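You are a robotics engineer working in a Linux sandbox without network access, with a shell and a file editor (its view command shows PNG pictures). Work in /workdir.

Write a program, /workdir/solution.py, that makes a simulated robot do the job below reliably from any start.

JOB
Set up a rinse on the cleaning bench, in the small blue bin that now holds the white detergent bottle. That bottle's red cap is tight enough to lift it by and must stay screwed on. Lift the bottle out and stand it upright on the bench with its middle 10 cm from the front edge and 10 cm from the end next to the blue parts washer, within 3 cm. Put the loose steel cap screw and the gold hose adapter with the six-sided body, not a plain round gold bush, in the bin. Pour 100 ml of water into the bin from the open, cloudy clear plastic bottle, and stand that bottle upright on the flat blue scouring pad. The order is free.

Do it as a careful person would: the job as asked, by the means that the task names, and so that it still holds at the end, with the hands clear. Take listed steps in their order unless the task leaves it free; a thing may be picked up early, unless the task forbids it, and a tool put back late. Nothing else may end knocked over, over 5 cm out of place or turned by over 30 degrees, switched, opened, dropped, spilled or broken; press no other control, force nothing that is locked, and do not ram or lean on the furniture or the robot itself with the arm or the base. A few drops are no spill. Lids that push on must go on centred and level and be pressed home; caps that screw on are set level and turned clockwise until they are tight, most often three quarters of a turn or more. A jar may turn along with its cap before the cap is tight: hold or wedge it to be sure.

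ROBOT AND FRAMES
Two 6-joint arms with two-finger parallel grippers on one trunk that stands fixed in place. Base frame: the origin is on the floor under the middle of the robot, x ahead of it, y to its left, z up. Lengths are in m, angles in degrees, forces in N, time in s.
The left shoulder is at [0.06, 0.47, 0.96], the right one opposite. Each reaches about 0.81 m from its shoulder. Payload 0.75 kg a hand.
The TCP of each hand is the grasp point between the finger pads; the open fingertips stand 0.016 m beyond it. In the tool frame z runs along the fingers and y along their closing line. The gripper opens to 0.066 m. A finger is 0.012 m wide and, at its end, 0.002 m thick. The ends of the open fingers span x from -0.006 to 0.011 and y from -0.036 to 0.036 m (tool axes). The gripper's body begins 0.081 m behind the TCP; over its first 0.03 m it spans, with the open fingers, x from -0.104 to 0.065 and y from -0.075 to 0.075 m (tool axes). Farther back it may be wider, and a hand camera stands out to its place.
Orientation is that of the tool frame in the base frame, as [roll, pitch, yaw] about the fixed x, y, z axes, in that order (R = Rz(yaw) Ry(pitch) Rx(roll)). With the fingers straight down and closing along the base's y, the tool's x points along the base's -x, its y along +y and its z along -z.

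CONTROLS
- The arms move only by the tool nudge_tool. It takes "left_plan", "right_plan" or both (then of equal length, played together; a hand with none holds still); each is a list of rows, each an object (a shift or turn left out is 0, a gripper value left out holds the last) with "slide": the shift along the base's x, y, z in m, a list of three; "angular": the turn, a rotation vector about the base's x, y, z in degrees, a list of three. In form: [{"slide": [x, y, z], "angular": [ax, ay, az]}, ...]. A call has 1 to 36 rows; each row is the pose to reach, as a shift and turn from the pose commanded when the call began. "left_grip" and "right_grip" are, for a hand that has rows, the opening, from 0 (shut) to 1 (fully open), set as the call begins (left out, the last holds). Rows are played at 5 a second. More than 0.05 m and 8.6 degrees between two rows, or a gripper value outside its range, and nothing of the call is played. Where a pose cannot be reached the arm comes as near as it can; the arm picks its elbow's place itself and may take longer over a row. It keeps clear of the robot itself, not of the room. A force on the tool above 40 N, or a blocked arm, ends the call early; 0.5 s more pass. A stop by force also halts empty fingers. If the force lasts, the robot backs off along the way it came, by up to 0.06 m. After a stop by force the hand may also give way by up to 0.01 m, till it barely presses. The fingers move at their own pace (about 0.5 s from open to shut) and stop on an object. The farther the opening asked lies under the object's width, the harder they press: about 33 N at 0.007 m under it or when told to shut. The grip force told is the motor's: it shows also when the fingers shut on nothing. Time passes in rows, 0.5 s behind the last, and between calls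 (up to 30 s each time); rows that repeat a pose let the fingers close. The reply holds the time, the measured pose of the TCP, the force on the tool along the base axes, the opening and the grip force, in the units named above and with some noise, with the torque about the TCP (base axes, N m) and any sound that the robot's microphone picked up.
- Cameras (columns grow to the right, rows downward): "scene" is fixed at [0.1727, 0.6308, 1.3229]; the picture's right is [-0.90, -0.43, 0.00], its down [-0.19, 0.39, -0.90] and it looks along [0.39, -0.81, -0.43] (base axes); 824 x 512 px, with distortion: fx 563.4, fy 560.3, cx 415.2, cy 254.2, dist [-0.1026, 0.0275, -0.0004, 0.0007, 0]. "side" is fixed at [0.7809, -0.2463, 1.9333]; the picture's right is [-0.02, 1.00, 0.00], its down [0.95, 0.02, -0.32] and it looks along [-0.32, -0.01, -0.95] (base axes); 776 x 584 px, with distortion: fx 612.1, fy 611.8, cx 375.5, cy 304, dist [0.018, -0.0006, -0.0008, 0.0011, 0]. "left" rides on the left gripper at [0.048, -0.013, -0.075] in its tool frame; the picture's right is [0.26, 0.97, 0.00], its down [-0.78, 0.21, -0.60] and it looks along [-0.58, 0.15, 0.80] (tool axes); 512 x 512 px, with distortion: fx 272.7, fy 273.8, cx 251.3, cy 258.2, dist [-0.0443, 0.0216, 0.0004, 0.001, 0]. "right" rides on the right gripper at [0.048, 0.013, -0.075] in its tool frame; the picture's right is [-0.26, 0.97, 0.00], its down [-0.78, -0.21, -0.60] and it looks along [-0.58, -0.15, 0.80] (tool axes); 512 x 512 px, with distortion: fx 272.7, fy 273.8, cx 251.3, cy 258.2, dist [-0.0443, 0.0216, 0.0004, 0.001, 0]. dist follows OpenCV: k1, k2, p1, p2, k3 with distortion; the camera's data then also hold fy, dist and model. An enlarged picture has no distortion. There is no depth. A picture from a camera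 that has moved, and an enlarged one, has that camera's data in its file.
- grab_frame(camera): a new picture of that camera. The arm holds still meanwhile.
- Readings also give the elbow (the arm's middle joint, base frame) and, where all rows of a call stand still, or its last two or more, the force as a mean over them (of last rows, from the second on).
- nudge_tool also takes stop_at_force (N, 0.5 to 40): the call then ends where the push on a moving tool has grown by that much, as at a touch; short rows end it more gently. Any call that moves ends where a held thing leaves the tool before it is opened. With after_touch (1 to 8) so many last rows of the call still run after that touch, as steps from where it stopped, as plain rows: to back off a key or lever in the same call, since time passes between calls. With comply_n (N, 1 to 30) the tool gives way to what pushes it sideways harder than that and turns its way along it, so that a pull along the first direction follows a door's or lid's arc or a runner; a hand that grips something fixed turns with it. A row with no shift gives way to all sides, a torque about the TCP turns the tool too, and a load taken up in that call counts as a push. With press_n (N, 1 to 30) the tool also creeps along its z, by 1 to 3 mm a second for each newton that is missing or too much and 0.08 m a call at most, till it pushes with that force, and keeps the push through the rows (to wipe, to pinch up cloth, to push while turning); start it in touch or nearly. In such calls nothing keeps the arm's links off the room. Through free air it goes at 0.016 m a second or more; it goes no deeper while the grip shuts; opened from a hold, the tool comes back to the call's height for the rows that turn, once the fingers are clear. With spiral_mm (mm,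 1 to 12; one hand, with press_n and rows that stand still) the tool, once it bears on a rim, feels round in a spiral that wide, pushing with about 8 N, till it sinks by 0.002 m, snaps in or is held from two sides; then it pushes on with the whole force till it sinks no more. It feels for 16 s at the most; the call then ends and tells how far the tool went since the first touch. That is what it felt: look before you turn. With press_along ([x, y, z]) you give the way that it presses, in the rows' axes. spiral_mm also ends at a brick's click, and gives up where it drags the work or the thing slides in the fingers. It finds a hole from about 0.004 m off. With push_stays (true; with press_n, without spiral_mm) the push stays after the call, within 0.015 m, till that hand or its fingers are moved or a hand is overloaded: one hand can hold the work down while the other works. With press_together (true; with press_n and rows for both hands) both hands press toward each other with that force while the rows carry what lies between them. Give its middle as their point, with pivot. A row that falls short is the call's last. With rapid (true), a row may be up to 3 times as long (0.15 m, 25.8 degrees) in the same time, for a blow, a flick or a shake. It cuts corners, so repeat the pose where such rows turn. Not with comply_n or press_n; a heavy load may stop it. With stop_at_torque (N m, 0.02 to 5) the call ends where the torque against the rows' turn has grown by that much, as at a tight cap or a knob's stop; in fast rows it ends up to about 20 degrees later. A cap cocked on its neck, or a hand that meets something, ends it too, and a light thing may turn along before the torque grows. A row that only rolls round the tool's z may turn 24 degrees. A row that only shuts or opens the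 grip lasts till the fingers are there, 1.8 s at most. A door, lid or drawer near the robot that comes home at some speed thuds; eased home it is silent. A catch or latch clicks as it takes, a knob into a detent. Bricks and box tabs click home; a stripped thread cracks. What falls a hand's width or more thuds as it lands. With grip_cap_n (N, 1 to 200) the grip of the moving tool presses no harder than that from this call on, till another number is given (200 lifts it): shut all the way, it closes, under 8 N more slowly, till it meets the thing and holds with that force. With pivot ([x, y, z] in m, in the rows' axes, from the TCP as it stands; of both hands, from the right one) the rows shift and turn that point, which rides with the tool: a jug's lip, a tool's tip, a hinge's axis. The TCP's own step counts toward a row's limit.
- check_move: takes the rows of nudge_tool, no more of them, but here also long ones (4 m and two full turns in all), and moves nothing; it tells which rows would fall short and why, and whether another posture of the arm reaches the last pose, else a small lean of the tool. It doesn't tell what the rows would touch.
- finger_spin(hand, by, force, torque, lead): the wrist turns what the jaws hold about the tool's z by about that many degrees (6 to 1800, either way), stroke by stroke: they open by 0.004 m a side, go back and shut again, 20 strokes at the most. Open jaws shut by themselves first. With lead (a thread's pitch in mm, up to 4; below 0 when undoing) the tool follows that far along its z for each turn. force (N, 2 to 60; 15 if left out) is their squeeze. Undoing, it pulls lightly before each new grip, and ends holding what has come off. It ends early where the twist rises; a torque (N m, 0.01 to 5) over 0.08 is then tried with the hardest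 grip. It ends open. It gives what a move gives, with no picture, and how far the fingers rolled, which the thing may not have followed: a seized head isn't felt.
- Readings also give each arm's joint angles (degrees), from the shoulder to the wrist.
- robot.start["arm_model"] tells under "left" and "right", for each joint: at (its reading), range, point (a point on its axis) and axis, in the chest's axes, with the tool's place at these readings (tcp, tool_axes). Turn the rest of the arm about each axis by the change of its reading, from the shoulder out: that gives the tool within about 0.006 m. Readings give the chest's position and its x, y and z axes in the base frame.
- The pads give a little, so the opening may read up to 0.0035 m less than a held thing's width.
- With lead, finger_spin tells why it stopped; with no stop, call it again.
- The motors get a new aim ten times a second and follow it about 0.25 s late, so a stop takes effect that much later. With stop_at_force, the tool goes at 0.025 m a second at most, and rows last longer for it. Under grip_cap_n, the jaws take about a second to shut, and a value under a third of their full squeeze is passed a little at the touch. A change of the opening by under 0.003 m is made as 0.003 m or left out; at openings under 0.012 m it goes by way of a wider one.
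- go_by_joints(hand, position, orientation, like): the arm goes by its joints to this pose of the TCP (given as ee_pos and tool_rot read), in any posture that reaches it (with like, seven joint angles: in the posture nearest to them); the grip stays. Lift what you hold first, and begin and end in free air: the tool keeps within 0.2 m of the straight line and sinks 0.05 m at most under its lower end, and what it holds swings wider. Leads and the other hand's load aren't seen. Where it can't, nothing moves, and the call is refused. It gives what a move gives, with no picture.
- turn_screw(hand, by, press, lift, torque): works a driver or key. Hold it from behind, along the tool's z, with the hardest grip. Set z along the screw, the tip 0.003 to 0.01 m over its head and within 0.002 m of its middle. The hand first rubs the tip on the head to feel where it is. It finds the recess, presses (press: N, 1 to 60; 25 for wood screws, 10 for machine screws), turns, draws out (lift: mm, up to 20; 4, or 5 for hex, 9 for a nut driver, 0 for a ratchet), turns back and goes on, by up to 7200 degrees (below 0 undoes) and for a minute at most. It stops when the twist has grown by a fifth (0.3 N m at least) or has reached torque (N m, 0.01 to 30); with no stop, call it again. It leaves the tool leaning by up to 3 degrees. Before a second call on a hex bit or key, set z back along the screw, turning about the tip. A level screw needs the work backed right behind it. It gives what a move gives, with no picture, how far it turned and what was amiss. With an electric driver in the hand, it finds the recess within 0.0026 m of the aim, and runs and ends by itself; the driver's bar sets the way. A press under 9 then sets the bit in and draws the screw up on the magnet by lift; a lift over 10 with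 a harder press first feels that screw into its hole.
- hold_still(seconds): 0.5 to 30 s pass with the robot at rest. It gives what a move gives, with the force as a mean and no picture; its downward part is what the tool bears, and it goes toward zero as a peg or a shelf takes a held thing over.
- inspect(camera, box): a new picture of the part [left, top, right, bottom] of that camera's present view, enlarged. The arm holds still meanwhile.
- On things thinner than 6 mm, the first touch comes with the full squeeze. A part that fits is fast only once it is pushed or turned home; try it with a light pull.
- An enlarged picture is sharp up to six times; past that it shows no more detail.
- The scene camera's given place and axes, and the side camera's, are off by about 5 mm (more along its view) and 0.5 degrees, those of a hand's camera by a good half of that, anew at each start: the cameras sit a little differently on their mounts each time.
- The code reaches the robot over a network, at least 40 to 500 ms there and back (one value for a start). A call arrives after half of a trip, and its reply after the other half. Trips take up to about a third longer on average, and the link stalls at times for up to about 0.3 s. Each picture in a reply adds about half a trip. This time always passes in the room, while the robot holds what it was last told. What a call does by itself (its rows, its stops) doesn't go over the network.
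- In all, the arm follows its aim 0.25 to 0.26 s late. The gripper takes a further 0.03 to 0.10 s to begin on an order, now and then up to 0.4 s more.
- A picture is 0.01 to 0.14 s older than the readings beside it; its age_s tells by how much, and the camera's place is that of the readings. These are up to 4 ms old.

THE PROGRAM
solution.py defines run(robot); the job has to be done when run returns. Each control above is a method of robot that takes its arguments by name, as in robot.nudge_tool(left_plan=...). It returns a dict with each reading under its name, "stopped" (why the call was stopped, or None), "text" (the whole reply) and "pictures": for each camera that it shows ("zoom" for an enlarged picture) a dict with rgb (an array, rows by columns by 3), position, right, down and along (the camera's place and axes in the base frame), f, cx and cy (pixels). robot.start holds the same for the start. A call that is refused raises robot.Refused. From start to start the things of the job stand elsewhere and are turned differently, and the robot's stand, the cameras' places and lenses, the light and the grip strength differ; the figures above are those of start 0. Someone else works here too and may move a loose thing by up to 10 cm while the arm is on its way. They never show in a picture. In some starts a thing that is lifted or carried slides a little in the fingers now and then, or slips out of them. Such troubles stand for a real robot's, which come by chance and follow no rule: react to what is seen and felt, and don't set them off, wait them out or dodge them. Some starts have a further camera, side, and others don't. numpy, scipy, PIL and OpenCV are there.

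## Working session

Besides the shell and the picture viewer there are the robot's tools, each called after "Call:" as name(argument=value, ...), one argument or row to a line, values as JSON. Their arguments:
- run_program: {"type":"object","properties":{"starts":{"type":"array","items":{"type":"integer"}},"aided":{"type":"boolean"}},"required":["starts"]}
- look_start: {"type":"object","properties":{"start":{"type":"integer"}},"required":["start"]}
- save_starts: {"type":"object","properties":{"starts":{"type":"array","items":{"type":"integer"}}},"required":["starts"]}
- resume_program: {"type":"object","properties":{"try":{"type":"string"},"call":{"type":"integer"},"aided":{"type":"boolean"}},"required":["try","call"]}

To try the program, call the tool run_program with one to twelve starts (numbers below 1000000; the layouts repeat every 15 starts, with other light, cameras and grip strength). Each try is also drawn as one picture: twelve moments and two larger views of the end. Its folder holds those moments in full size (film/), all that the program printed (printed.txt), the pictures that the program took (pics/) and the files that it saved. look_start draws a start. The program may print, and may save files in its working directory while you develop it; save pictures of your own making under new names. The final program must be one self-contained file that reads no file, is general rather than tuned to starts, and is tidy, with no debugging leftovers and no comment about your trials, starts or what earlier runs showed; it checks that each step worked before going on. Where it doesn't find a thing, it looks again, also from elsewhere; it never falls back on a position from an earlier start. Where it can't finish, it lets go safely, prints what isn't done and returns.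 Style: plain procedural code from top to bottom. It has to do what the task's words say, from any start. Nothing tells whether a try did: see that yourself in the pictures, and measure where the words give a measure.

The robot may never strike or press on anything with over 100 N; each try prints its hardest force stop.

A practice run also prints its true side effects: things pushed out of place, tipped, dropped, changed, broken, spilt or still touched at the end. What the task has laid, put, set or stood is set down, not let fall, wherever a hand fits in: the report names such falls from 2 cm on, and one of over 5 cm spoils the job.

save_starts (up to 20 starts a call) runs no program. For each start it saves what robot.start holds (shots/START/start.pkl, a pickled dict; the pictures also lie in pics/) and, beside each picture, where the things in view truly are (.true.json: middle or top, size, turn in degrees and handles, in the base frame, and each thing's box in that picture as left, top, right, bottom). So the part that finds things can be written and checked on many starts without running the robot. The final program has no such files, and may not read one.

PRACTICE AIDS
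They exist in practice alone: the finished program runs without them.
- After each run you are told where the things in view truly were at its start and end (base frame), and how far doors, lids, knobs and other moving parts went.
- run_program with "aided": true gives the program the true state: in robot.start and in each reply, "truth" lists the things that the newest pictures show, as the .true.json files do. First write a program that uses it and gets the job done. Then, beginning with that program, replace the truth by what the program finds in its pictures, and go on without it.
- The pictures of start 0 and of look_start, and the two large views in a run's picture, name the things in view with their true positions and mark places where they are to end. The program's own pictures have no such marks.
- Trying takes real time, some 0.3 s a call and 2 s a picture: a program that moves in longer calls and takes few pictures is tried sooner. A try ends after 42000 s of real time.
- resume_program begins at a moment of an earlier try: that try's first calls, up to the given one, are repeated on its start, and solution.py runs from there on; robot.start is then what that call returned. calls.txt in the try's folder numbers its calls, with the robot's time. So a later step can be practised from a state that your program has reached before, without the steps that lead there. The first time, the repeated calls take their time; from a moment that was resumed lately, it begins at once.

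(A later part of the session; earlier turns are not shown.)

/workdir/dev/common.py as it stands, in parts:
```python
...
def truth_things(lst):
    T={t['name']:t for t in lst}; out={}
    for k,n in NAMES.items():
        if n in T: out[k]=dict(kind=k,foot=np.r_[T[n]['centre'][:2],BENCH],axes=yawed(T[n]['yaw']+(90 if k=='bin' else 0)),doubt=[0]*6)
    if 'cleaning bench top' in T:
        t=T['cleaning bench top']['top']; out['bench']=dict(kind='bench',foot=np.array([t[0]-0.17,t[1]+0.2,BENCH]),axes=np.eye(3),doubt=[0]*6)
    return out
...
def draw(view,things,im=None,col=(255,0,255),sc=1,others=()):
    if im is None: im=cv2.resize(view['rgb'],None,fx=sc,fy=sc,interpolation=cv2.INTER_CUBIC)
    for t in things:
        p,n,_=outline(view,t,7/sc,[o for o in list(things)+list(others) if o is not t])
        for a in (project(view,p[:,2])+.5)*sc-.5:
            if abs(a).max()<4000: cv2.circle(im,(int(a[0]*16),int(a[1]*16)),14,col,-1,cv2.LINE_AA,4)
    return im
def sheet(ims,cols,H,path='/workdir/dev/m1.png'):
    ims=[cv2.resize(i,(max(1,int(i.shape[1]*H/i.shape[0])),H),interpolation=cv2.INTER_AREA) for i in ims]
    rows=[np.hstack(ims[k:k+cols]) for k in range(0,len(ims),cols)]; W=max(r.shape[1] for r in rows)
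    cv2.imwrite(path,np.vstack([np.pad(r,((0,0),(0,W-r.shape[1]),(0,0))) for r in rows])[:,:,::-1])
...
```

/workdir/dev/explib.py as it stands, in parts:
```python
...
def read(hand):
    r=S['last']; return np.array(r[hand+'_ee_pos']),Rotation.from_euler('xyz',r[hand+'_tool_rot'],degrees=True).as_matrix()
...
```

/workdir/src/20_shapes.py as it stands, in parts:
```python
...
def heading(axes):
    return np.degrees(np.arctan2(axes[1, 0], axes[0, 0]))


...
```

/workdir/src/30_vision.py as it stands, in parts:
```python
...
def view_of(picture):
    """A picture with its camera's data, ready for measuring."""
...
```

```bash
cd /workdir; ls; ls src dev runs; cat src/10_head.py src/20_shapes.py
```

```text
dev
pics
runs
shots
solution.py
src
start0
dev:
common.py
crop.py
exp1.py
exp2.py
explib.py
lib0.py
m1.png
m2.png
meas.py
mont.py
shapefit.py
show.py
summ.py
t_scene.py
vis0.py

runs:
002_start0
005_start0
006_start3
007_start1
007_start11
007_start18
007_start41
007_start7

src:
10_head.py
20_shapes.py
30_vision.py
40_arm.py
import itertools

import cv2
import numpy as np
from scipy.spatial.transform import Rotation

UP = np.array([0.0, 0.0, 1.0])
BENCH = 0.82


# ------------------------------------------------------------------ shapes

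def turn(vector):
    return Rotation.from_rotvec(vector).as_matrix()


def yawed(degrees):
    return turn(UP * np.radians(degrees))


def heading(axes):
    return np.degrees(np.arctan2(axes[1, 0], axes[0, 0]))


def unit(vector):
    return vector / (np.linalg.norm(vector, axis=-1, keepdims=True) + 1e-12)


def ring(radius, z, sides=32):
    a = np.arange(sides) * 2 * np.pi / sides
    return np.c_[radius * np.cos(a), radius * np.sin(a), np.full(sides, z)]


def lathe(*profile, sides=32):
    return np.vstack([ring(radius, z, sides) for radius, z in profile])


def lying(points, height):
    return points[:, [2, 0, 1]] + UP * height


def oblong(length, width, corner, *heights):
    a = (np.arange(24) + 0.5) * np.pi / 12
    x = np.sign(np.cos(a)) * (length / 2 - corner) + corner * np.cos(a)
    y = np.sign(np.sin(a)) * (width / 2 - corner) + corner * np.sin(a)
    return np.vstack([np.c_[x, y, np.full(24, z)] for z in heights])


# A tint weighs the colour channels so that the inside of an outline exceeds the outside.
RED, BLUE, GOLD = (1.0, -0.5, -0.5), (-1.0, 0.0, 1.0), (1.0, 0.0, -1.0)

# Each thing, from the middle of its foot: convex solids with their tints, further visible
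# edges, and the turn in degrees after which it looks the same (0 for round things).
SHAPES = {
    "detergent": dict(
        solids=[(lathe((0.0205, 0.1935), (0.0205, 0.207), (0.0188, 0.209)), RED),
                (lathe((0.0165, 0.175), (0.0165, 0.1935)), None),
                (lathe((0.032, 0.003), (0.0355, 0.008), (0.0355, 0.144), (0.0165, 0.178)), None)],
        edges=[], period=0),
    "water bottle": dict(
        solids=[(lathe((0.036, 0.0), (0.04, 0.007), (0.04, 0.1085), (0.0277, 0.131)), None),
                (lathe((0.0277, 0.131), (0.0277, 0.142)), None)],
        edges=[ring(0.0272, 0.142)], period=0),
    "bin": dict(
        solids=[(np.vstack([oblong(0.17, 0.125, 0.013, 0.046, 0.0575), oblong(0.1665, 0.1215, 0.013, 0.06)]), BLUE),
                (np.vstack([oblong(0.152, 0.107, 0.012, 0.046), oblong(0.133, 0.088, 0.012, 0.0)]), BLUE)],
        edges=[], period=180),
    "pad": dict(solids=[(oblong(0.15, 0.1, 0.006, 0.001, 0.008), BLUE)], edges=[], period=180),
    "adapter": dict(
        solids=[(lathe((0.0155, 0.0), (0.0155, 0.0103), sides=6), GOLD),
                (lathe((0.0102, 0.0103), (0.0102, 0.0303), (0.0065, 0.038), sides=16), GOLD)],
        edges=[], period=60),
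    "screw": dict(
        solids=[(lying(lathe((0.009, -0.023), (0.009, -0.011), sides=16), 0.009), None),
                (lying(lathe((0.0065, -0.011), (0.006, 0.023), sides=16), 0.009), None)],
        edges=[], period=360),
    "bath": dict(
        solids=[(oblong(0.24, 0.3, 0.006, 0.012, 0.1), None), (lathe((0.11, 0.1), (0.11, 0.16)), None)],
        edges=[ring(0.11, 0.16)], period=0),
}
```

```bash
cd /workdir; cat src/30_vision.py src/40_arm.py
```

```text
# ------------------------------------------------------------------ pictures

def view_of(picture):
    """A picture with its camera's data, ready for measuring."""
    return dict(rgb=picture["rgb"], log=np.log(picture["rgb"].astype(np.float32) + 12), cache={},
                position=np.array(picture["position"], float),
                axes=np.c_[picture["right"], picture["down"], picture["along"]],
                focal=np.array([picture["f"], picture.get("fy", picture["f"])]),
                centre=np.array([picture["cx"], picture["cy"]]),
                dist=picture.get("dist", np.zeros(5)),
                size=np.array(picture["rgb"].shape[1::-1]))


def project(view, points):
    local = (points - view["position"]) @ view["axes"]
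    xy = np.clip(local[..., :2] / np.maximum(local[..., 2:], 1e-3), -3, 3)
    x, y = xy[..., 0], xy[..., 1]
    k1, k2, p1, p2 = view["dist"][:4]
    r = x * x + y * y
    scale = 1 + k1 * r + k2 * r * r
    bent = np.stack([x * scale + 2 * p1 * x * y + p2 * (r + 2 * x * x),
                     y * scale + p1 * (r + 2 * y * y) + 2 * p2 * x * y], -1)
    return view["centre"] + view["focal"] * bent


def sample(image, pixels):
    flat = pixels.astype(np.float32).reshape(-1, pixels.shape[-2], 2)
    values = cv2.remap(image, flat, None, cv2.INTER_LINEAR, borderMode=cv2.BORDER_REPLICATE)
    return values.reshape(pixels.shape[:-1] + image.shape[2:])


def blurred(view, sigma):
    if sigma not in view["cache"]:
        view["cache"][sigma] = cv2.GaussianBlur(view["log"], (0, 0), sigma)
    return view["cache"][sigma]


def open_to_view(view, pixels):
    """Which pixels lie in the picture and not on the robot, which is black."""
    if "open" not in view["cache"]:
        smooth = cv2.blur(view["rgb"], (3, 3)).astype(np.float32)
        high, low = smooth.max(2), smooth.min(2)
        black = (high < 0.42 * np.percentile(high, 80)) & (high - low < 0.3 * high + 6)
        black = cv2.morphologyEx(black.astype(np.uint8), cv2.MORPH_OPEN, np.ones((5, 5), np.uint8))
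        free = 1 - cv2.dilate(black, np.ones((9, 9), np.uint8))
        free[:3] = free[-3:] = free[:, :3] = free[:, -3:] = 0
        view["cache"]["open"] = free.astype(np.float32)
    return sample(view["cache"]["open"], pixels) > 0.5


def within(hull, pixels, margin=0.0):
    """Which pixels lie inside a convex outline that is grown by the margin."""
    along = unit(np.roll(hull, -1, 0) - hull)
    outward = np.c_[along[:, 1], -along[:, 0]]
    return (pixels @ outward.T - (hull * outward).sum(1)).max(-1) < margin


def placed(thing, points):
    return points @ thing["axes"].T + thing["foot"]


def hulls(view, thing):
    """For each solid of a thing, the corners of its silhouette in space and in the picture."""
    result = []
    for points, _ in SHAPES[thing["kind"]]["solids"]:
        points = placed(thing, points)
        pixels = project(view, points)
        order = cv2.convexHull(pixels.astype(np.float32), returnPoints=False)[:, 0]
        result.append((points[order], pixels[order]))
    return result


def outline(view, thing, piece, others=()):
    """The visible outline cut into short pieces: five points each, their normals, and the tints."""
    shape = SHAPES[thing["kind"]]
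    own = hulls(view, thing)
    tints = [tint for _, tint in shape["solids"]] + [None] * len(shape["edges"])
    loops = own + [(placed(thing, edge), project(view, placed(thing, edge))) for edge in shape["edges"]]
    distance = np.linalg.norm((thing["foot"] - view["position"])[:2])
    in_front = [hull for other in others for _, hull in hulls(view, other)
                if other["kind"] not in ("pad", "bench") and (other["foot"] - view["position"]) @ view["axes"][:, 2] > 0
                and (thing["kind"] == "bench" or np.linalg.norm((other["foot"] - view["position"])[:2]) < distance + 0.02)]
    pieces = []
    for index, ((points, pixels), tint) in enumerate(zip(loops, tints)):
        points, pixels = np.vstack([points, points[:1]]), np.vstack([pixels, pixels[:1]])
        run = np.r_[0, np.cumsum(np.linalg.norm(np.diff(pixels, axis=0), axis=1))] + 1e-9
        count = int(np.clip(run[-1] / piece, 6, 160))
        at = (np.arange(count * 5) + 0.5) * run[-1] / (count * 5)
        side = np.clip(np.searchsorted(run, at) - 1, 0, len(run) - 2)
        share = ((at - run[side]) / (run[side + 1] - run[side] + 1e-9))[:, None]
        along = points[side + 1] - points[side]
        spots = points[side] + share * along
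        seen = project(view, spots)
        tangent = unit(project(view, spots + 1e-4 * unit(along)) - seen)
        normals = np.c_[tangent[:, 1], -tangent[:, 0]].reshape(count, 5, 2)
        middles = seen.reshape(count, 5, 2)[:, 2] + normals[:, 2]
        keep = np.ones(count, bool)
        for other, (_, hull) in enumerate(own):
            if index < len(own) and other != index and (tint is None or tints[other] is not None):
                keep &= ~within(hull, middles, 0.3)
        for hull in in_front:
            keep &= ~within(hull, middles, 3.0)
        pieces.append((spots.reshape(count, 5, 3)[keep], normals[keep], np.tile(tint or (0.0, 0.0, 0.0), (keep.sum(), 1))))
    return [np.concatenate(part) for part in zip(*pieces)]


def strength(step, tints):
    """How clearly colour steps across an outline (inside less outside) mark an edge, from 0 to 1."""
    tinted = np.maximum((step * tints).sum(-1), 0) / 0.06
    plain = np.sqrt((step * step).sum(-1)) / 0.02
    return np.where(tints.any(-1), tinted, plain)


def span(view, thing):
    """The side, in pixels, of a square as large as the thing appears."""
    pixels = np.vstack([hull for _, hull in hulls(view, thing)]).astype(np.float32)
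    return np.sqrt(cv2.contourArea(cv2.convexHull(pixels))) + 1


def rate(view, thing, shifts, sigma, others=()):
    """How well the picture shows the thing's outline when it is shifted by each of the shifts."""
    points, normals, tints = outline(view, thing, max(span(view, thing) / 9, 3.0), others)
    if len(points) < 5:
        return np.zeros(len(shifts))
    pixels = project(view, points[:, 2] + shifts[:, None])
    normal, tangent = normals[:, 2] * sigma, normals[:, 2, ::-1] * [-sigma, sigma]
    image = blurred(view, sigma)
    across = strength(sample(image, pixels - normal) - sample(image, pixels + normal), tints)
    along = sample(image, pixels - tangent) - sample(image, pixels + tangent)
    along = np.maximum(strength(along, tints), strength(-along, tints))
    value = across ** 2 / (across ** 2 + 6 * along ** 2 + 1.5)
    seen = open_to_view(view, pixels)
    weight = np.where(tints.any(1), 3.0, 1.0)
    return np.where(seen, value, 0.25) @ weight / weight.sum()


def fit(view, things, spread, reach, others=()):
    """Pull the camera and the things onto the edges in the picture.

    spread holds the camera's uncertainty (m, degrees), each thing's "doubt" its own (three shifts,
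    three turns). Returns the corrected view and things; a thing's "support" is the share of its
    outline that lies on an edge.
    """
    pivot = view.get("pivot", view["position"])
    sigma = np.array([[spread[0]] * 3 + [spread[1]] * 3] + [thing["doubt"] for thing in things], float)
    sigma[:, 3:] = np.radians(sigma[:, 3:])
    state = np.zeros(sigma.size)
    reaches = [reach] + [r for r in (24, 12, 6) if r < reach] + [4, 3, 3]
    for stage, reach in enumerate(reaches + [3]):
        moves = state.reshape(-1, 6) * sigma
        swing = turn(moves[0, 3:])
        now = dict(view, position=pivot + moves[0, :3] + swing @ (view["position"] - pivot), axes=swing @ view["axes"],
                   pivot=pivot + moves[0, :3], shift=moves[0, :3], swing=swing)
        fitted = [dict(thing, foot=thing["foot"] + move[:3], axes=turn(move[3:]) @ thing["axes"], support=0.0, seen=0.0)
                  for thing, move in zip(things, moves[1:])]
        rows, misses, weights = [np.zeros((0, state.size))], [np.zeros(0)], [np.zeros(0)]
        for index, thing in enumerate(fitted):
            rest = [other for other in fitted if other is not thing] + list(others)
            points, normals, tints = outline(now, thing, np.clip(span(now, thing) / 12, 4, 14), rest)
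            if len(points) < 4:
                continue
            pixels = project(now, points)
            seen = open_to_view(now, pixels).all(1)
            thing["seen"] = seen.mean()
            if seen.sum() < 4:
                continue
            points, normals, tints, pixels = points[seen], normals[seen], tints[seen], pixels[seen]
            miss, clear = nearest_edges(now, pixels, normals, tints, int(reach))
            thing["support"] = float(np.mean(clear * np.exp(-(miss / 1.6) ** 2)))
            middle = points[:, 2]
            slope = np.stack([((project(now, middle + 1e-4 * axis) - pixels[:, 2]) * normals[:, 2]).sum(1) / 1e-4
                              for axis in np.eye(3)], 1)
            row = np.zeros((len(middle), len(sigma), 6))
            row[:, 0] = -np.c_[slope, np.cross(middle - now["pivot"], slope)]
            row[:, index + 1] = np.c_[slope, np.cross(middle - thing["foot"], slope)]
            rows.append((row * sigma).reshape(len(middle), -1))
            misses.append(miss)
            weights.append(clear)
        if stage == len(reaches):
            return now, fitted
        rows, misses, weights = np.vstack(rows), np.concatenate(misses), np.concatenate(weights)
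        step = np.zeros(state.size)
        for scale in np.maximum(reach / np.array([1, 2, 3, 4, 4]), 1.2):
            weight = weights / (1 + ((rows @ step - misses) / scale) ** 2) ** 2 / max(1.0, reach / 4) ** 2
            step = np.linalg.solve(rows.T @ (rows * weight[:, None]) + np.eye(state.size), rows.T @ (weight * misses) - state)
        state += step


def nearest_edges(view, pixels, normals, tints, reach):
    """For each piece of an outline, how far outward its edge lies and how clear that edge is."""
    offsets = np.arange(-reach - 2, reach + 3)
    values = sample(blurred(view, 0.8 if reach < 8 else 1.6), pixels[:, :, None] + offsets[:, None] * normals[:, :, None]).mean(1)
    profile = strength(values[:, :-2] - values[:, 2:], tints[:, None])
    before, peak, after = profile[:, :-2], profile[:, 1:-1], profile[:, 2:]
    offsets = offsets[2:-2]
    clear = peak ** 2 / (peak ** 2 + 0.6) * ((peak >= before) & (peak > after))
    best = (clear * np.sqrt(peak) * np.exp(-(offsets / reach) ** 2)).argmax(1)[:, None]
    before, peak, after, clear = [np.take_along_axis(a, best, 1)[:, 0] for a in (before, peak, after, clear)]
    return offsets[best[:, 0]] + np.clip(0.5 * (before - after) / (before - 2 * peak + after - 1e-9), -0.5, 0.5), clear


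def grid(low, high, step):
    counts = np.maximum(np.ceil((np.array(high) - low) / step), 1).astype(int)
    axes = [a + (np.arange(n) + 0.5) * (b - a) / n for a, b, n in zip(low, high, counts)]
    return np.stack(np.meshgrid(*axes, indexing="ij"), -1).reshape(-1, len(axes))


def search(view, kind, low, high, spread, others=(), yaws=None, count=5):
    """Look for a thing standing on the bench within a rectangle. Returns the best finds first."""
    period = SHAPES[kind]["period"]
    if yaws is None:
        yaws = np.arange(0, period, 10 if period == 180 else 20) if period else [0]
    tiles = grid(low, high, 0.09)
    half = (tiles[0] - low)
    trials = []
    for tile, yaw in itertools.product(tiles, yaws):
        thing = dict(kind=kind, foot=np.r_[tile, BENCH], axes=yawed(yaw), doubt=[0.03, 0.03, 0, 0, 0, 10 * bool(period)])
        ray = thing["foot"] - view["position"]
        if ray @ view["axes"][:, 2] < 0.03 or np.abs(project(view, thing["foot"]) / view["size"] - 0.5).max() > 0.9:
            continue
        sigma = float(2 ** np.clip(np.round(np.log2(span(view, thing) / 40)), 0, 3))
        shifts = grid(np.r_[-half, 0], np.r_[half, 0], 1.6 * sigma * np.linalg.norm(ray) / view["focal"][0])
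        scores = rate(view, thing, shifts, sigma, others)
        trials.append((scores.max(), dict(thing, foot=thing["foot"] + shifts[scores.argmax()]), sigma))
    finds, tried = [], []
    for _, thing, sigma in sorted(trials, key=lambda trial: -trial[0]):
        if sum(np.linalg.norm(thing["foot"] - foot) < 0.012 for foot in tried) >= 2:
            continue
        tried.append(thing["foot"])
        corrected, (found,) = fit(view, [thing], spread, 4 * sigma, others)
        found["score"] = float(rate(corrected, found, np.zeros((1, 3)), max(sigma / 2, 1.0), others)[0])
        finds.append((corrected, found))
        if len(finds) == count:
            break
    return sorted(finds, key=lambda find: -find[1]["score"])


# ------------------------------------------------------------------ arm geometry

SHOULDER = {"left": np.array([0.06, 0.47, 0.96]), "right": np.array([0.06, -0.47, 0.96])}
UPPER_ARM, FOREARM, HAND, ELBOW_OFFSET = 0.3059, 0.30, 0.20, 11.31


def aim(yaw, pitch, roll=0.0):
    """Tool axes for fingers that point to the yaw and so many degrees below level."""
    return Rotation.from_euler("ZYZ", [yaw, 90 + pitch, roll], degrees=True).as_matrix()


def bearing(hand, point):
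    away = np.asarray(point)[..., :2] - SHOULDER[hand][:2]
    return np.degrees(np.arctan2(away[..., 1], away[..., 0]))


def level(yaw):
    return yawed(yaw)[:, 0]


def postures(hand, points, axes, bend):
    """Elbows, wrists and joint angles for tool poses; bend is +1 with the wrist bent down, -1 up."""
    wrists = points - HAND * axes[:, :, 2]
    arm = wrists - SHOULDER[hand]
    length = np.clip(np.linalg.norm(arm, axis=1), 0.05, UPPER_ARM + FOREARM - 1e-4)
    azimuth = np.arctan2(arm[:, 1], arm[:, 0])
    rise = np.arctan2(arm[:, 2], np.hypot(arm[:, 0], arm[:, 1]))
    upper = rise + np.arccos((length ** 2 + UPPER_ARM ** 2 - FOREARM ** 2) / (2 * length * UPPER_ARM))
    lower = rise - np.arccos((length ** 2 + FOREARM ** 2 - UPPER_ARM ** 2) / (2 * length * FOREARM))
    elbows = SHOULDER[hand] + UPPER_ARM * np.c_[np.cos(upper) * np.cos(azimuth), np.cos(upper) * np.sin(azimuth), np.sin(upper)]
    local = Rotation.from_euler("ZY", np.c_[azimuth, np.pi / 2 - lower]).as_matrix().transpose(0, 2, 1) @ axes
    twist = np.arctan2(bend * local[:, 1, 2], bend * local[:, 0, 2])
    flex = bend * np.arccos(np.clip(local[:, 2, 2], -1, 1))
    roll = np.arctan2(bend * local[:, 2, 1], -bend * local[:, 2, 0])
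    side = 1 if hand == "right" else -1
    lean = np.pi / 2 - upper - np.radians(ELBOW_OFFSET)
    joints = np.c_[side * azimuth, lean, 0 * lean, np.pi / 2 - lower - lean, side * twist, flex, side * roll]
    return elbows, wrists, np.degrees(joints)


def trace(hand, poses, stride, sweep):
    """Tool poses along straight lines through the poses, at most a stride (m) and a sweep (degrees) apart."""
    points, axes = [poses[0][0][None]], [poses[0][1][None]]
    for (start, start_axes), (end, end_axes) in zip(poses, poses[1:]):
        first, last = yawed(-bearing(hand, start)) @ start_axes, yawed(-bearing(hand, end)) @ end_axes
        change = Rotation.from_matrix(last @ first.T).as_rotvec()
        angle = np.degrees(np.linalg.norm(change)) + abs(bearing(hand, end) - bearing(hand, start))
        count = int(np.ceil(max(np.linalg.norm(end - start) / stride, angle / sweep, 1)))
        share = np.arange(1, count + 1)[:, None] / count
        points.append(start + share * (end - start))
        axes.append(turn(np.radians(bearing(hand, points[-1]))[:, None] * UP) @ turn(share * change) @ first)
    return np.vstack(points), np.vstack(axes)
```

```bash
cd /workdir; cat dev/common.py dev/explib.py dev/exp2.py dev/show.py
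```

```text
import glob,pickle,json,sys,time
src=''.join(open(f).read() for f in sorted(glob.glob('/workdir/src/[0-9]*.py')))
exec(compile(src,'sol','exec'))
np.set_printoptions(precision=4,suppress=True,linewidth=170)
NAMES={'detergent':'detergent bottle','water bottle':'catch bottle','bin':'parts bin','pad':'scouring pad','adapter':'hose adapter','screw':'kit screw'}
def truth_things(lst):
    T={t['name']:t for t in lst}; out={}
    for k,n in NAMES.items():
        if n in T: out[k]=dict(kind=k,foot=np.r_[T[n]['centre'][:2],BENCH],axes=yawed(T[n]['yaw']+(90 if k=='bin' else 0)),doubt=[0]*6)
    if 'cleaning bench top' in T:
        t=T['cleaning bench top']['top']; out['bench']=dict(kind='bench',foot=np.array([t[0]-0.17,t[1]+0.2,BENCH]),axes=np.eye(3),doubt=[0]*6)
    return out
def shot(i):
    s=pickle.load(open(f'/workdir/shots/{i}/start.pkl','rb')); lst=[]
    for f in glob.glob(f'/workdir/shots/{i}/pics/*.true.json'): lst+=json.load(open(f))['things']
    return s,truth_things(lst)
def draw(view,things,im=None,col=(255,0,255),sc=1,others=()):
    if im is None: im=cv2.resize(view['rgb'],None,fx=sc,fy=sc,interpolation=cv2.INTER_CUBIC)
    for t in things:
        p,n,_=outline(view,t,7/sc,[o for o in list(things)+list(others) if o is not t])
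        for a in (project(view,p[:,2])+.5)*sc-.5:
            if abs(a).max()<4000: cv2.circle(im,(int(a[0]*16),int(a[1]*16)),14,col,-1,cv2.LINE_AA,4)
    return im
def sheet(ims,cols,H,path='/workdir/dev/m1.png'):
    ims=[cv2.resize(i,(max(1,int(i.shape[1]*H/i.shape[0])),H),interpolation=cv2.INTER_AREA) for i in ims]
    rows=[np.hstack(ims[k:k+cols]) for k in range(0,len(ims),cols)]; W=max(r.shape[1] for r in rows)
    cv2.imwrite(path,np.vstack([np.pad(r,((0,0),(0,W-r.shape[1]),(0,0))) for r in rows])[:,:,::-1])
def dyaw(a,b):
    p=SHAPES[a['kind']]['period']
    return 0 if not p else (heading(a['axes'])-heading(b['axes'])+p/2)%p-p/2

import pickle
S={'cmd':{}, 'log':[]}
def read(hand):
    r=S['last']; return np.array(r[hand+'_ee_pos']),Rotation.from_euler('xyz',r[hand+'_tool_rot'],degrees=True).as_matrix()
def report(hand,p,R,r):
    m,M=read(hand)
    print(hand[0],p.round(3),'err',((m-p)*1000).round(),Rotation.from_matrix(M@R.T).as_rotvec(degrees=True).round(1),'q',np.round(r[hand+'_joint angles']).astype(int),'F',np.round(r[hand+'_ft_force']),r[hand+'_width'],r[hand+'_finger_force'],[l for l in r['text'].split('\n') if not l.startswith(('left','right','chest','clock')) or 'short' in l])
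def go(hand,p,R,stride=0.03,sweep=6.0,grip=None,**kw):
    p=np.asarray(p,float); P,A=trace(hand,[S['cmd'][hand],(p,R)],stride,sweep); P,A=P[1:],A[1:]
    for i in range(0,len(P),36):
        a,B=S['cmd'][hand]
        rows=[{'slide':(q-a).tolist(),'angular':Rotation.from_matrix(Q@B.T).as_rotvec(degrees=True).tolist()} for q,Q in zip(P[i:i+36],A[i:i+36])]
        args={hand+'_plan':rows}
        if grip is not None: args[hand+'_grip']=grip
        r=S['robot'].nudge_tool(**args,**kw); S['last']=r; S['cmd'][hand]=(P[i:i+36][-1],A[i:i+36][-1])
        if r['stopped']: S['cmd'][hand]=read(hand); break
    report(hand,p,R,r)
    if not r['stopped'] and np.linalg.norm(read(hand)[0]-p)>0.035: end(); raise SystemExit
    return r
def joints(hand,p,R,bend):
    p=np.asarray(p,float); q=postures(hand,p[None],R[None],bend)[2][0]
    r=S['robot'].go_by_joints(hand=hand,position=p.tolist(),orientation=Rotation.from_matrix(R).as_euler('xyz',degrees=True).tolist(),like=q.tolist()); S['last']=r; S['cmd'][hand]=(p,R); print('joints',q.round()); report(hand,p,R,r)
def note(tag,cam,p,r): S['log'].append(dict(tag=tag,cam=cam,pic=p,read={k:v for k,v in S['last'].items() if k not in('pictures','text')},truth=r.get('truth'))); return p
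def snap(cam,tag):
    r=S['robot'].grab_frame(camera=cam); return note(tag,cam,r['pictures'][cam],r)
def zoom(cam,X,tag,mag=6):
    v=view_of(S['robot'].start['pictures'][cam]); c=project(v,np.asarray(X)); b=v['size']/mag/2; c=np.clip(c,b,v['size']-b)
    r=S['robot'].inspect(camera=cam,box=[int(a) for a in np.r_[c-b,c+b]]); note(tag,cam,r['pictures']['zoom'],r)
def begin(robot):
    S['robot']=robot; S['last']=robot.start
    for h in SHOULDER: S['cmd'][h]=read(h)
    return {t['name']:t for t in robot.start.get('truth',[])}
def rad(h,q,pitch,off=0,roll=0): q=np.asarray(q,float); return q,aim(bearing(h,q)+off,pitch,roll)
def pol(h,az,r,z): return np.r_[(SHOULDER[h]+r*level(az))[:2],z]
def end(): pickle.dump(dict(log=S['log'],start=S['robot'].start),open('log.pkl','wb'))
def run(robot):
    T=begin(robot)
    C=np.array(T['catch bottle']['centre']); B=np.array(T['parts bin']['centre']); cap=np.array(T['detergent bottle cap']['centre'])
    for h in ('left','right'):
        go(h,*rad(h,pol(h,bearing(h,S['cmd'][h][0]),0.3,1.15),70))
    h='right'; go(h,*rad(h,pol(h,15,0.3,1.15),70))
    h='left'; go(h,*rad(h,pol(h,-85,0.3,1.15),70))
    snap('scene','full'); zoom('scene',B+[0,0.08,0.05],'zone',2.0)
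    for az,r,z,pt in ((-48,0.28,1.12,85),(-45,0.32,1.17,60),(-45,0.42,1.12,55)):
        go(h,*rad(h,pol(h,az,r,z),pt)); snap(h,'survey')
    go(h,*rad(h,pol(h,-85,0.3,1.15),70))
    h='right'
    for az,r,z,pt in ((45,0.36,1.17,65),(55,0.45,1.12,70),(45,0.45,1.1,80),(bearing(h,B),0.5,1.17,60)):
        go(h,*rad(h,pol(h,az,r,z),pt)); snap(h,'survey')
    for d,z in ((0.12,0.1),(0.07,0.06),(0.03,0.035)):
        go(h,*rad(h,cap-level(bearing(h,cap)-15)*d+UP*z,30,-15)); snap(h,'cap')
    go(h,*rad(h,pol(h,bearing(h,B),0.45,1.17),60)); go(h,*rad(h,pol(h,15,0.3,1.15),70))
    h='left'; N=np.r_[C[:2],0.96]
    go(h,*rad(h,pol(h,-65,0.42,1.12),50))
    joints(h,N-level(-10)*0.14+UP*0.1,aim(-10,15),-1); snap(h,'jar')
    for d,z,yaw in ((0.14,0,-10),(0.1,0,-25),(0.07,0,-10),(0.045,0,-10)):
        go(h,N-level(yaw)*d+UP*z,aim(yaw,0)); snap(h,'jar')
    end()
import pickle,sys,cv2,numpy as np
L=pickle.load(open(sys.argv[1]+'/log.pkl','rb'))['log']
if len(sys.argv)==2:
    print([(i,e['cam'],e['tag']) for i,e in enumerate(L)]); sys.exit()
cols=int(sys.argv[2]); H=int(sys.argv[3]); ims=[]
for a in sys.argv[4:]:
    im=L[int(a)]['pic']['rgb'][:,:,::-1]; im=cv2.resize(im,(int(im.shape[1]*H/im.shape[0]),H),interpolation=cv2.INTER_AREA)
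    cv2.putText(im,a+' '+L[int(a)]['tag'],(5,20),0,0.6,(0,0,255),2); ims.append(im)
rows=[np.hstack(ims[k:k+cols]) for k in range(0,len(ims),cols)]; W=max(r.shape[1] for r in rows)
cv2.imwrite('dev/m1.png',np.vstack([np.pad(r,((0,0),(0,W-r.shape[1]),(0,0))) for r in rows]))
```

```bash
cd /workdir; python dev/show.py runs/006_start3; python dev/show.py runs/006_start3 4 400 2 3 4 5 6 7 8 9 10 11 12 13 14 15 16
```

```text
[(0, 'scene', 'full'), (1, 'scene', 'zone'), (2, 'left', 'survey'), (3, 'left', 'survey'), (4, 'left', 'survey'), (5, 'right', 'survey'), (6, 'right', 'survey'), (7, 'right', 'survey'), (8, 'right', 'survey'), (9, 'right', 'cap'), (10, 'right', 'cap'), (11, 'right', 'cap'), (12, 'left', 'jar'), (13, 'left', 'jar'), (14, 'left', 'jar'), (15, 'left', 'jar'), (16, 'left', 'jar')]
```

View /workdir/dev/m1.png

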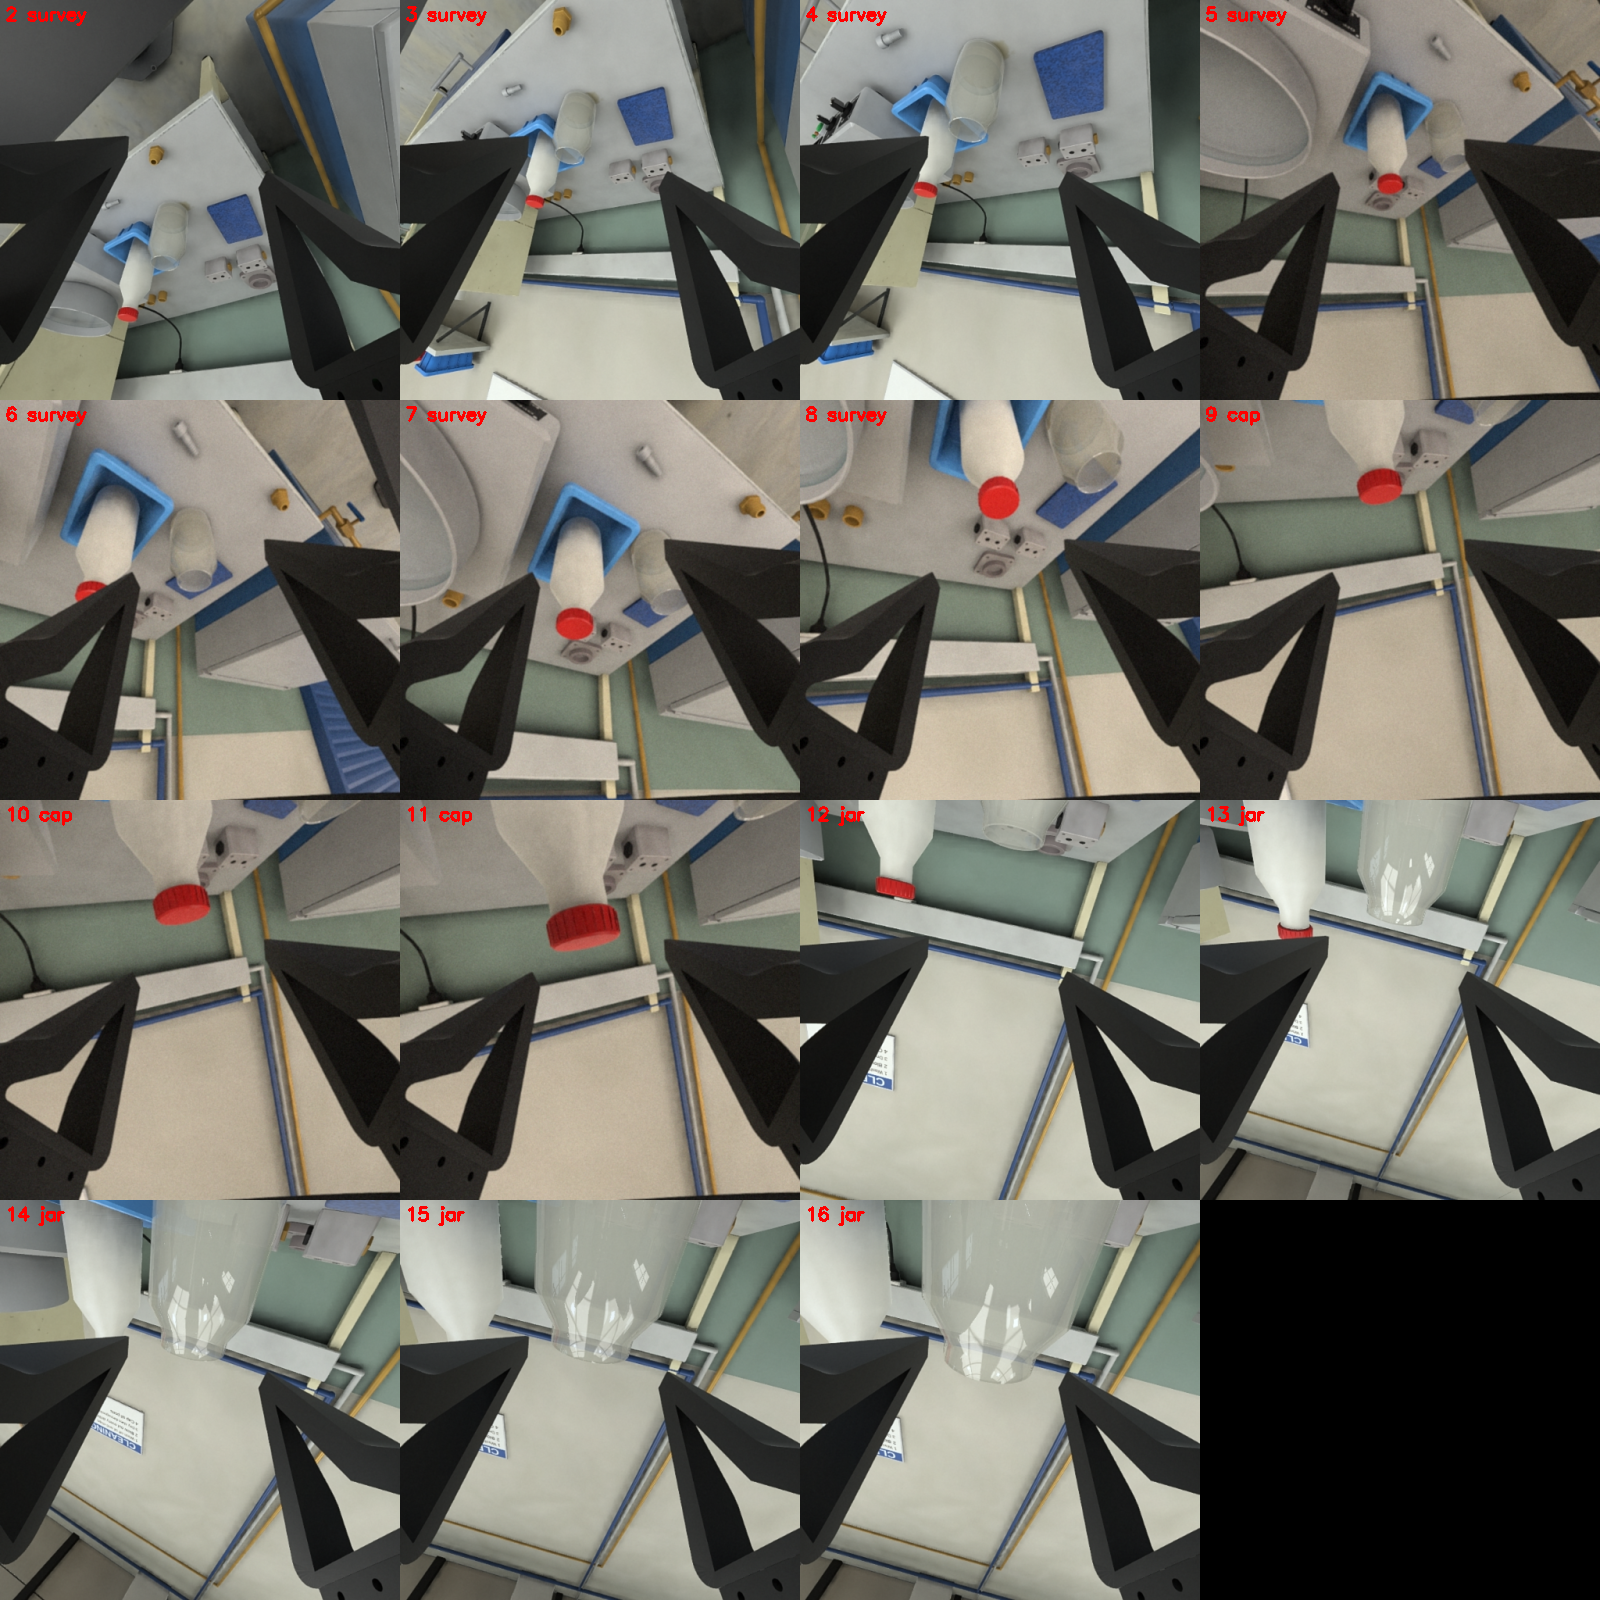

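```bash
cd /workdir; cat > dev/t_hand0.py <<'E'
exec(open('/workdir/dev/common.py').read())
run=sys.argv[1]
D=pickle.load(open(f'runs/{run}/log.pkl','rb')); L=D['log']
lst=list(D['start'].get('truth',[]))
for e in L: lst+=e['truth'] or []
T=truth_things(lst); print({k:(t['foot'],round(heading(t['axes']))) for k,t in T.items()})
print(sorted({t['name'] for t in lst}))
T.pop('bench',None)
ims=[]
for i in map(int,sys.argv[2:]):
    v=view_of(L[i]['pic']); ims.append(draw(v,list(T.values())))
sheet(ims,4,450)
E
python dev/t_hand0.py 007_start7 2 3 4 5 6 7 8 9 11 13 15 16
```

```text
{'detergent': (array([ 0.46, -0.08,  0.82]), 90), 'water bottle': (array([0.42, 0.05, 0.82]), 90), 'bin': (array([ 0.46, -0.08,  0.82]), 180), 'pad': (array([0.556, 0.081, 0.82 ]), -76), 'adapter': (array([0.32 , 0.108, 0.82 ]), 121), 'screw': (array([ 0.311, -0.056,  0.82 ]), 164), 'bench': (array([0.29, 0.25, 0.82]), 0)}
['catch bottle', 'cleaning bench clean rag drawer', 'cleaning bench top', 'detergent bottle', 'detergent bottle cap', 'drying oven door', 'drying oven power switch', 'hose adapter', 'kit screw', 'oily bush', 'oily valve block', 'parts bin', 'scouring pad', 'ultrasonic bath power switch', 'ultrasonic bath start button', 'ultrasonic bath time dial']
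```

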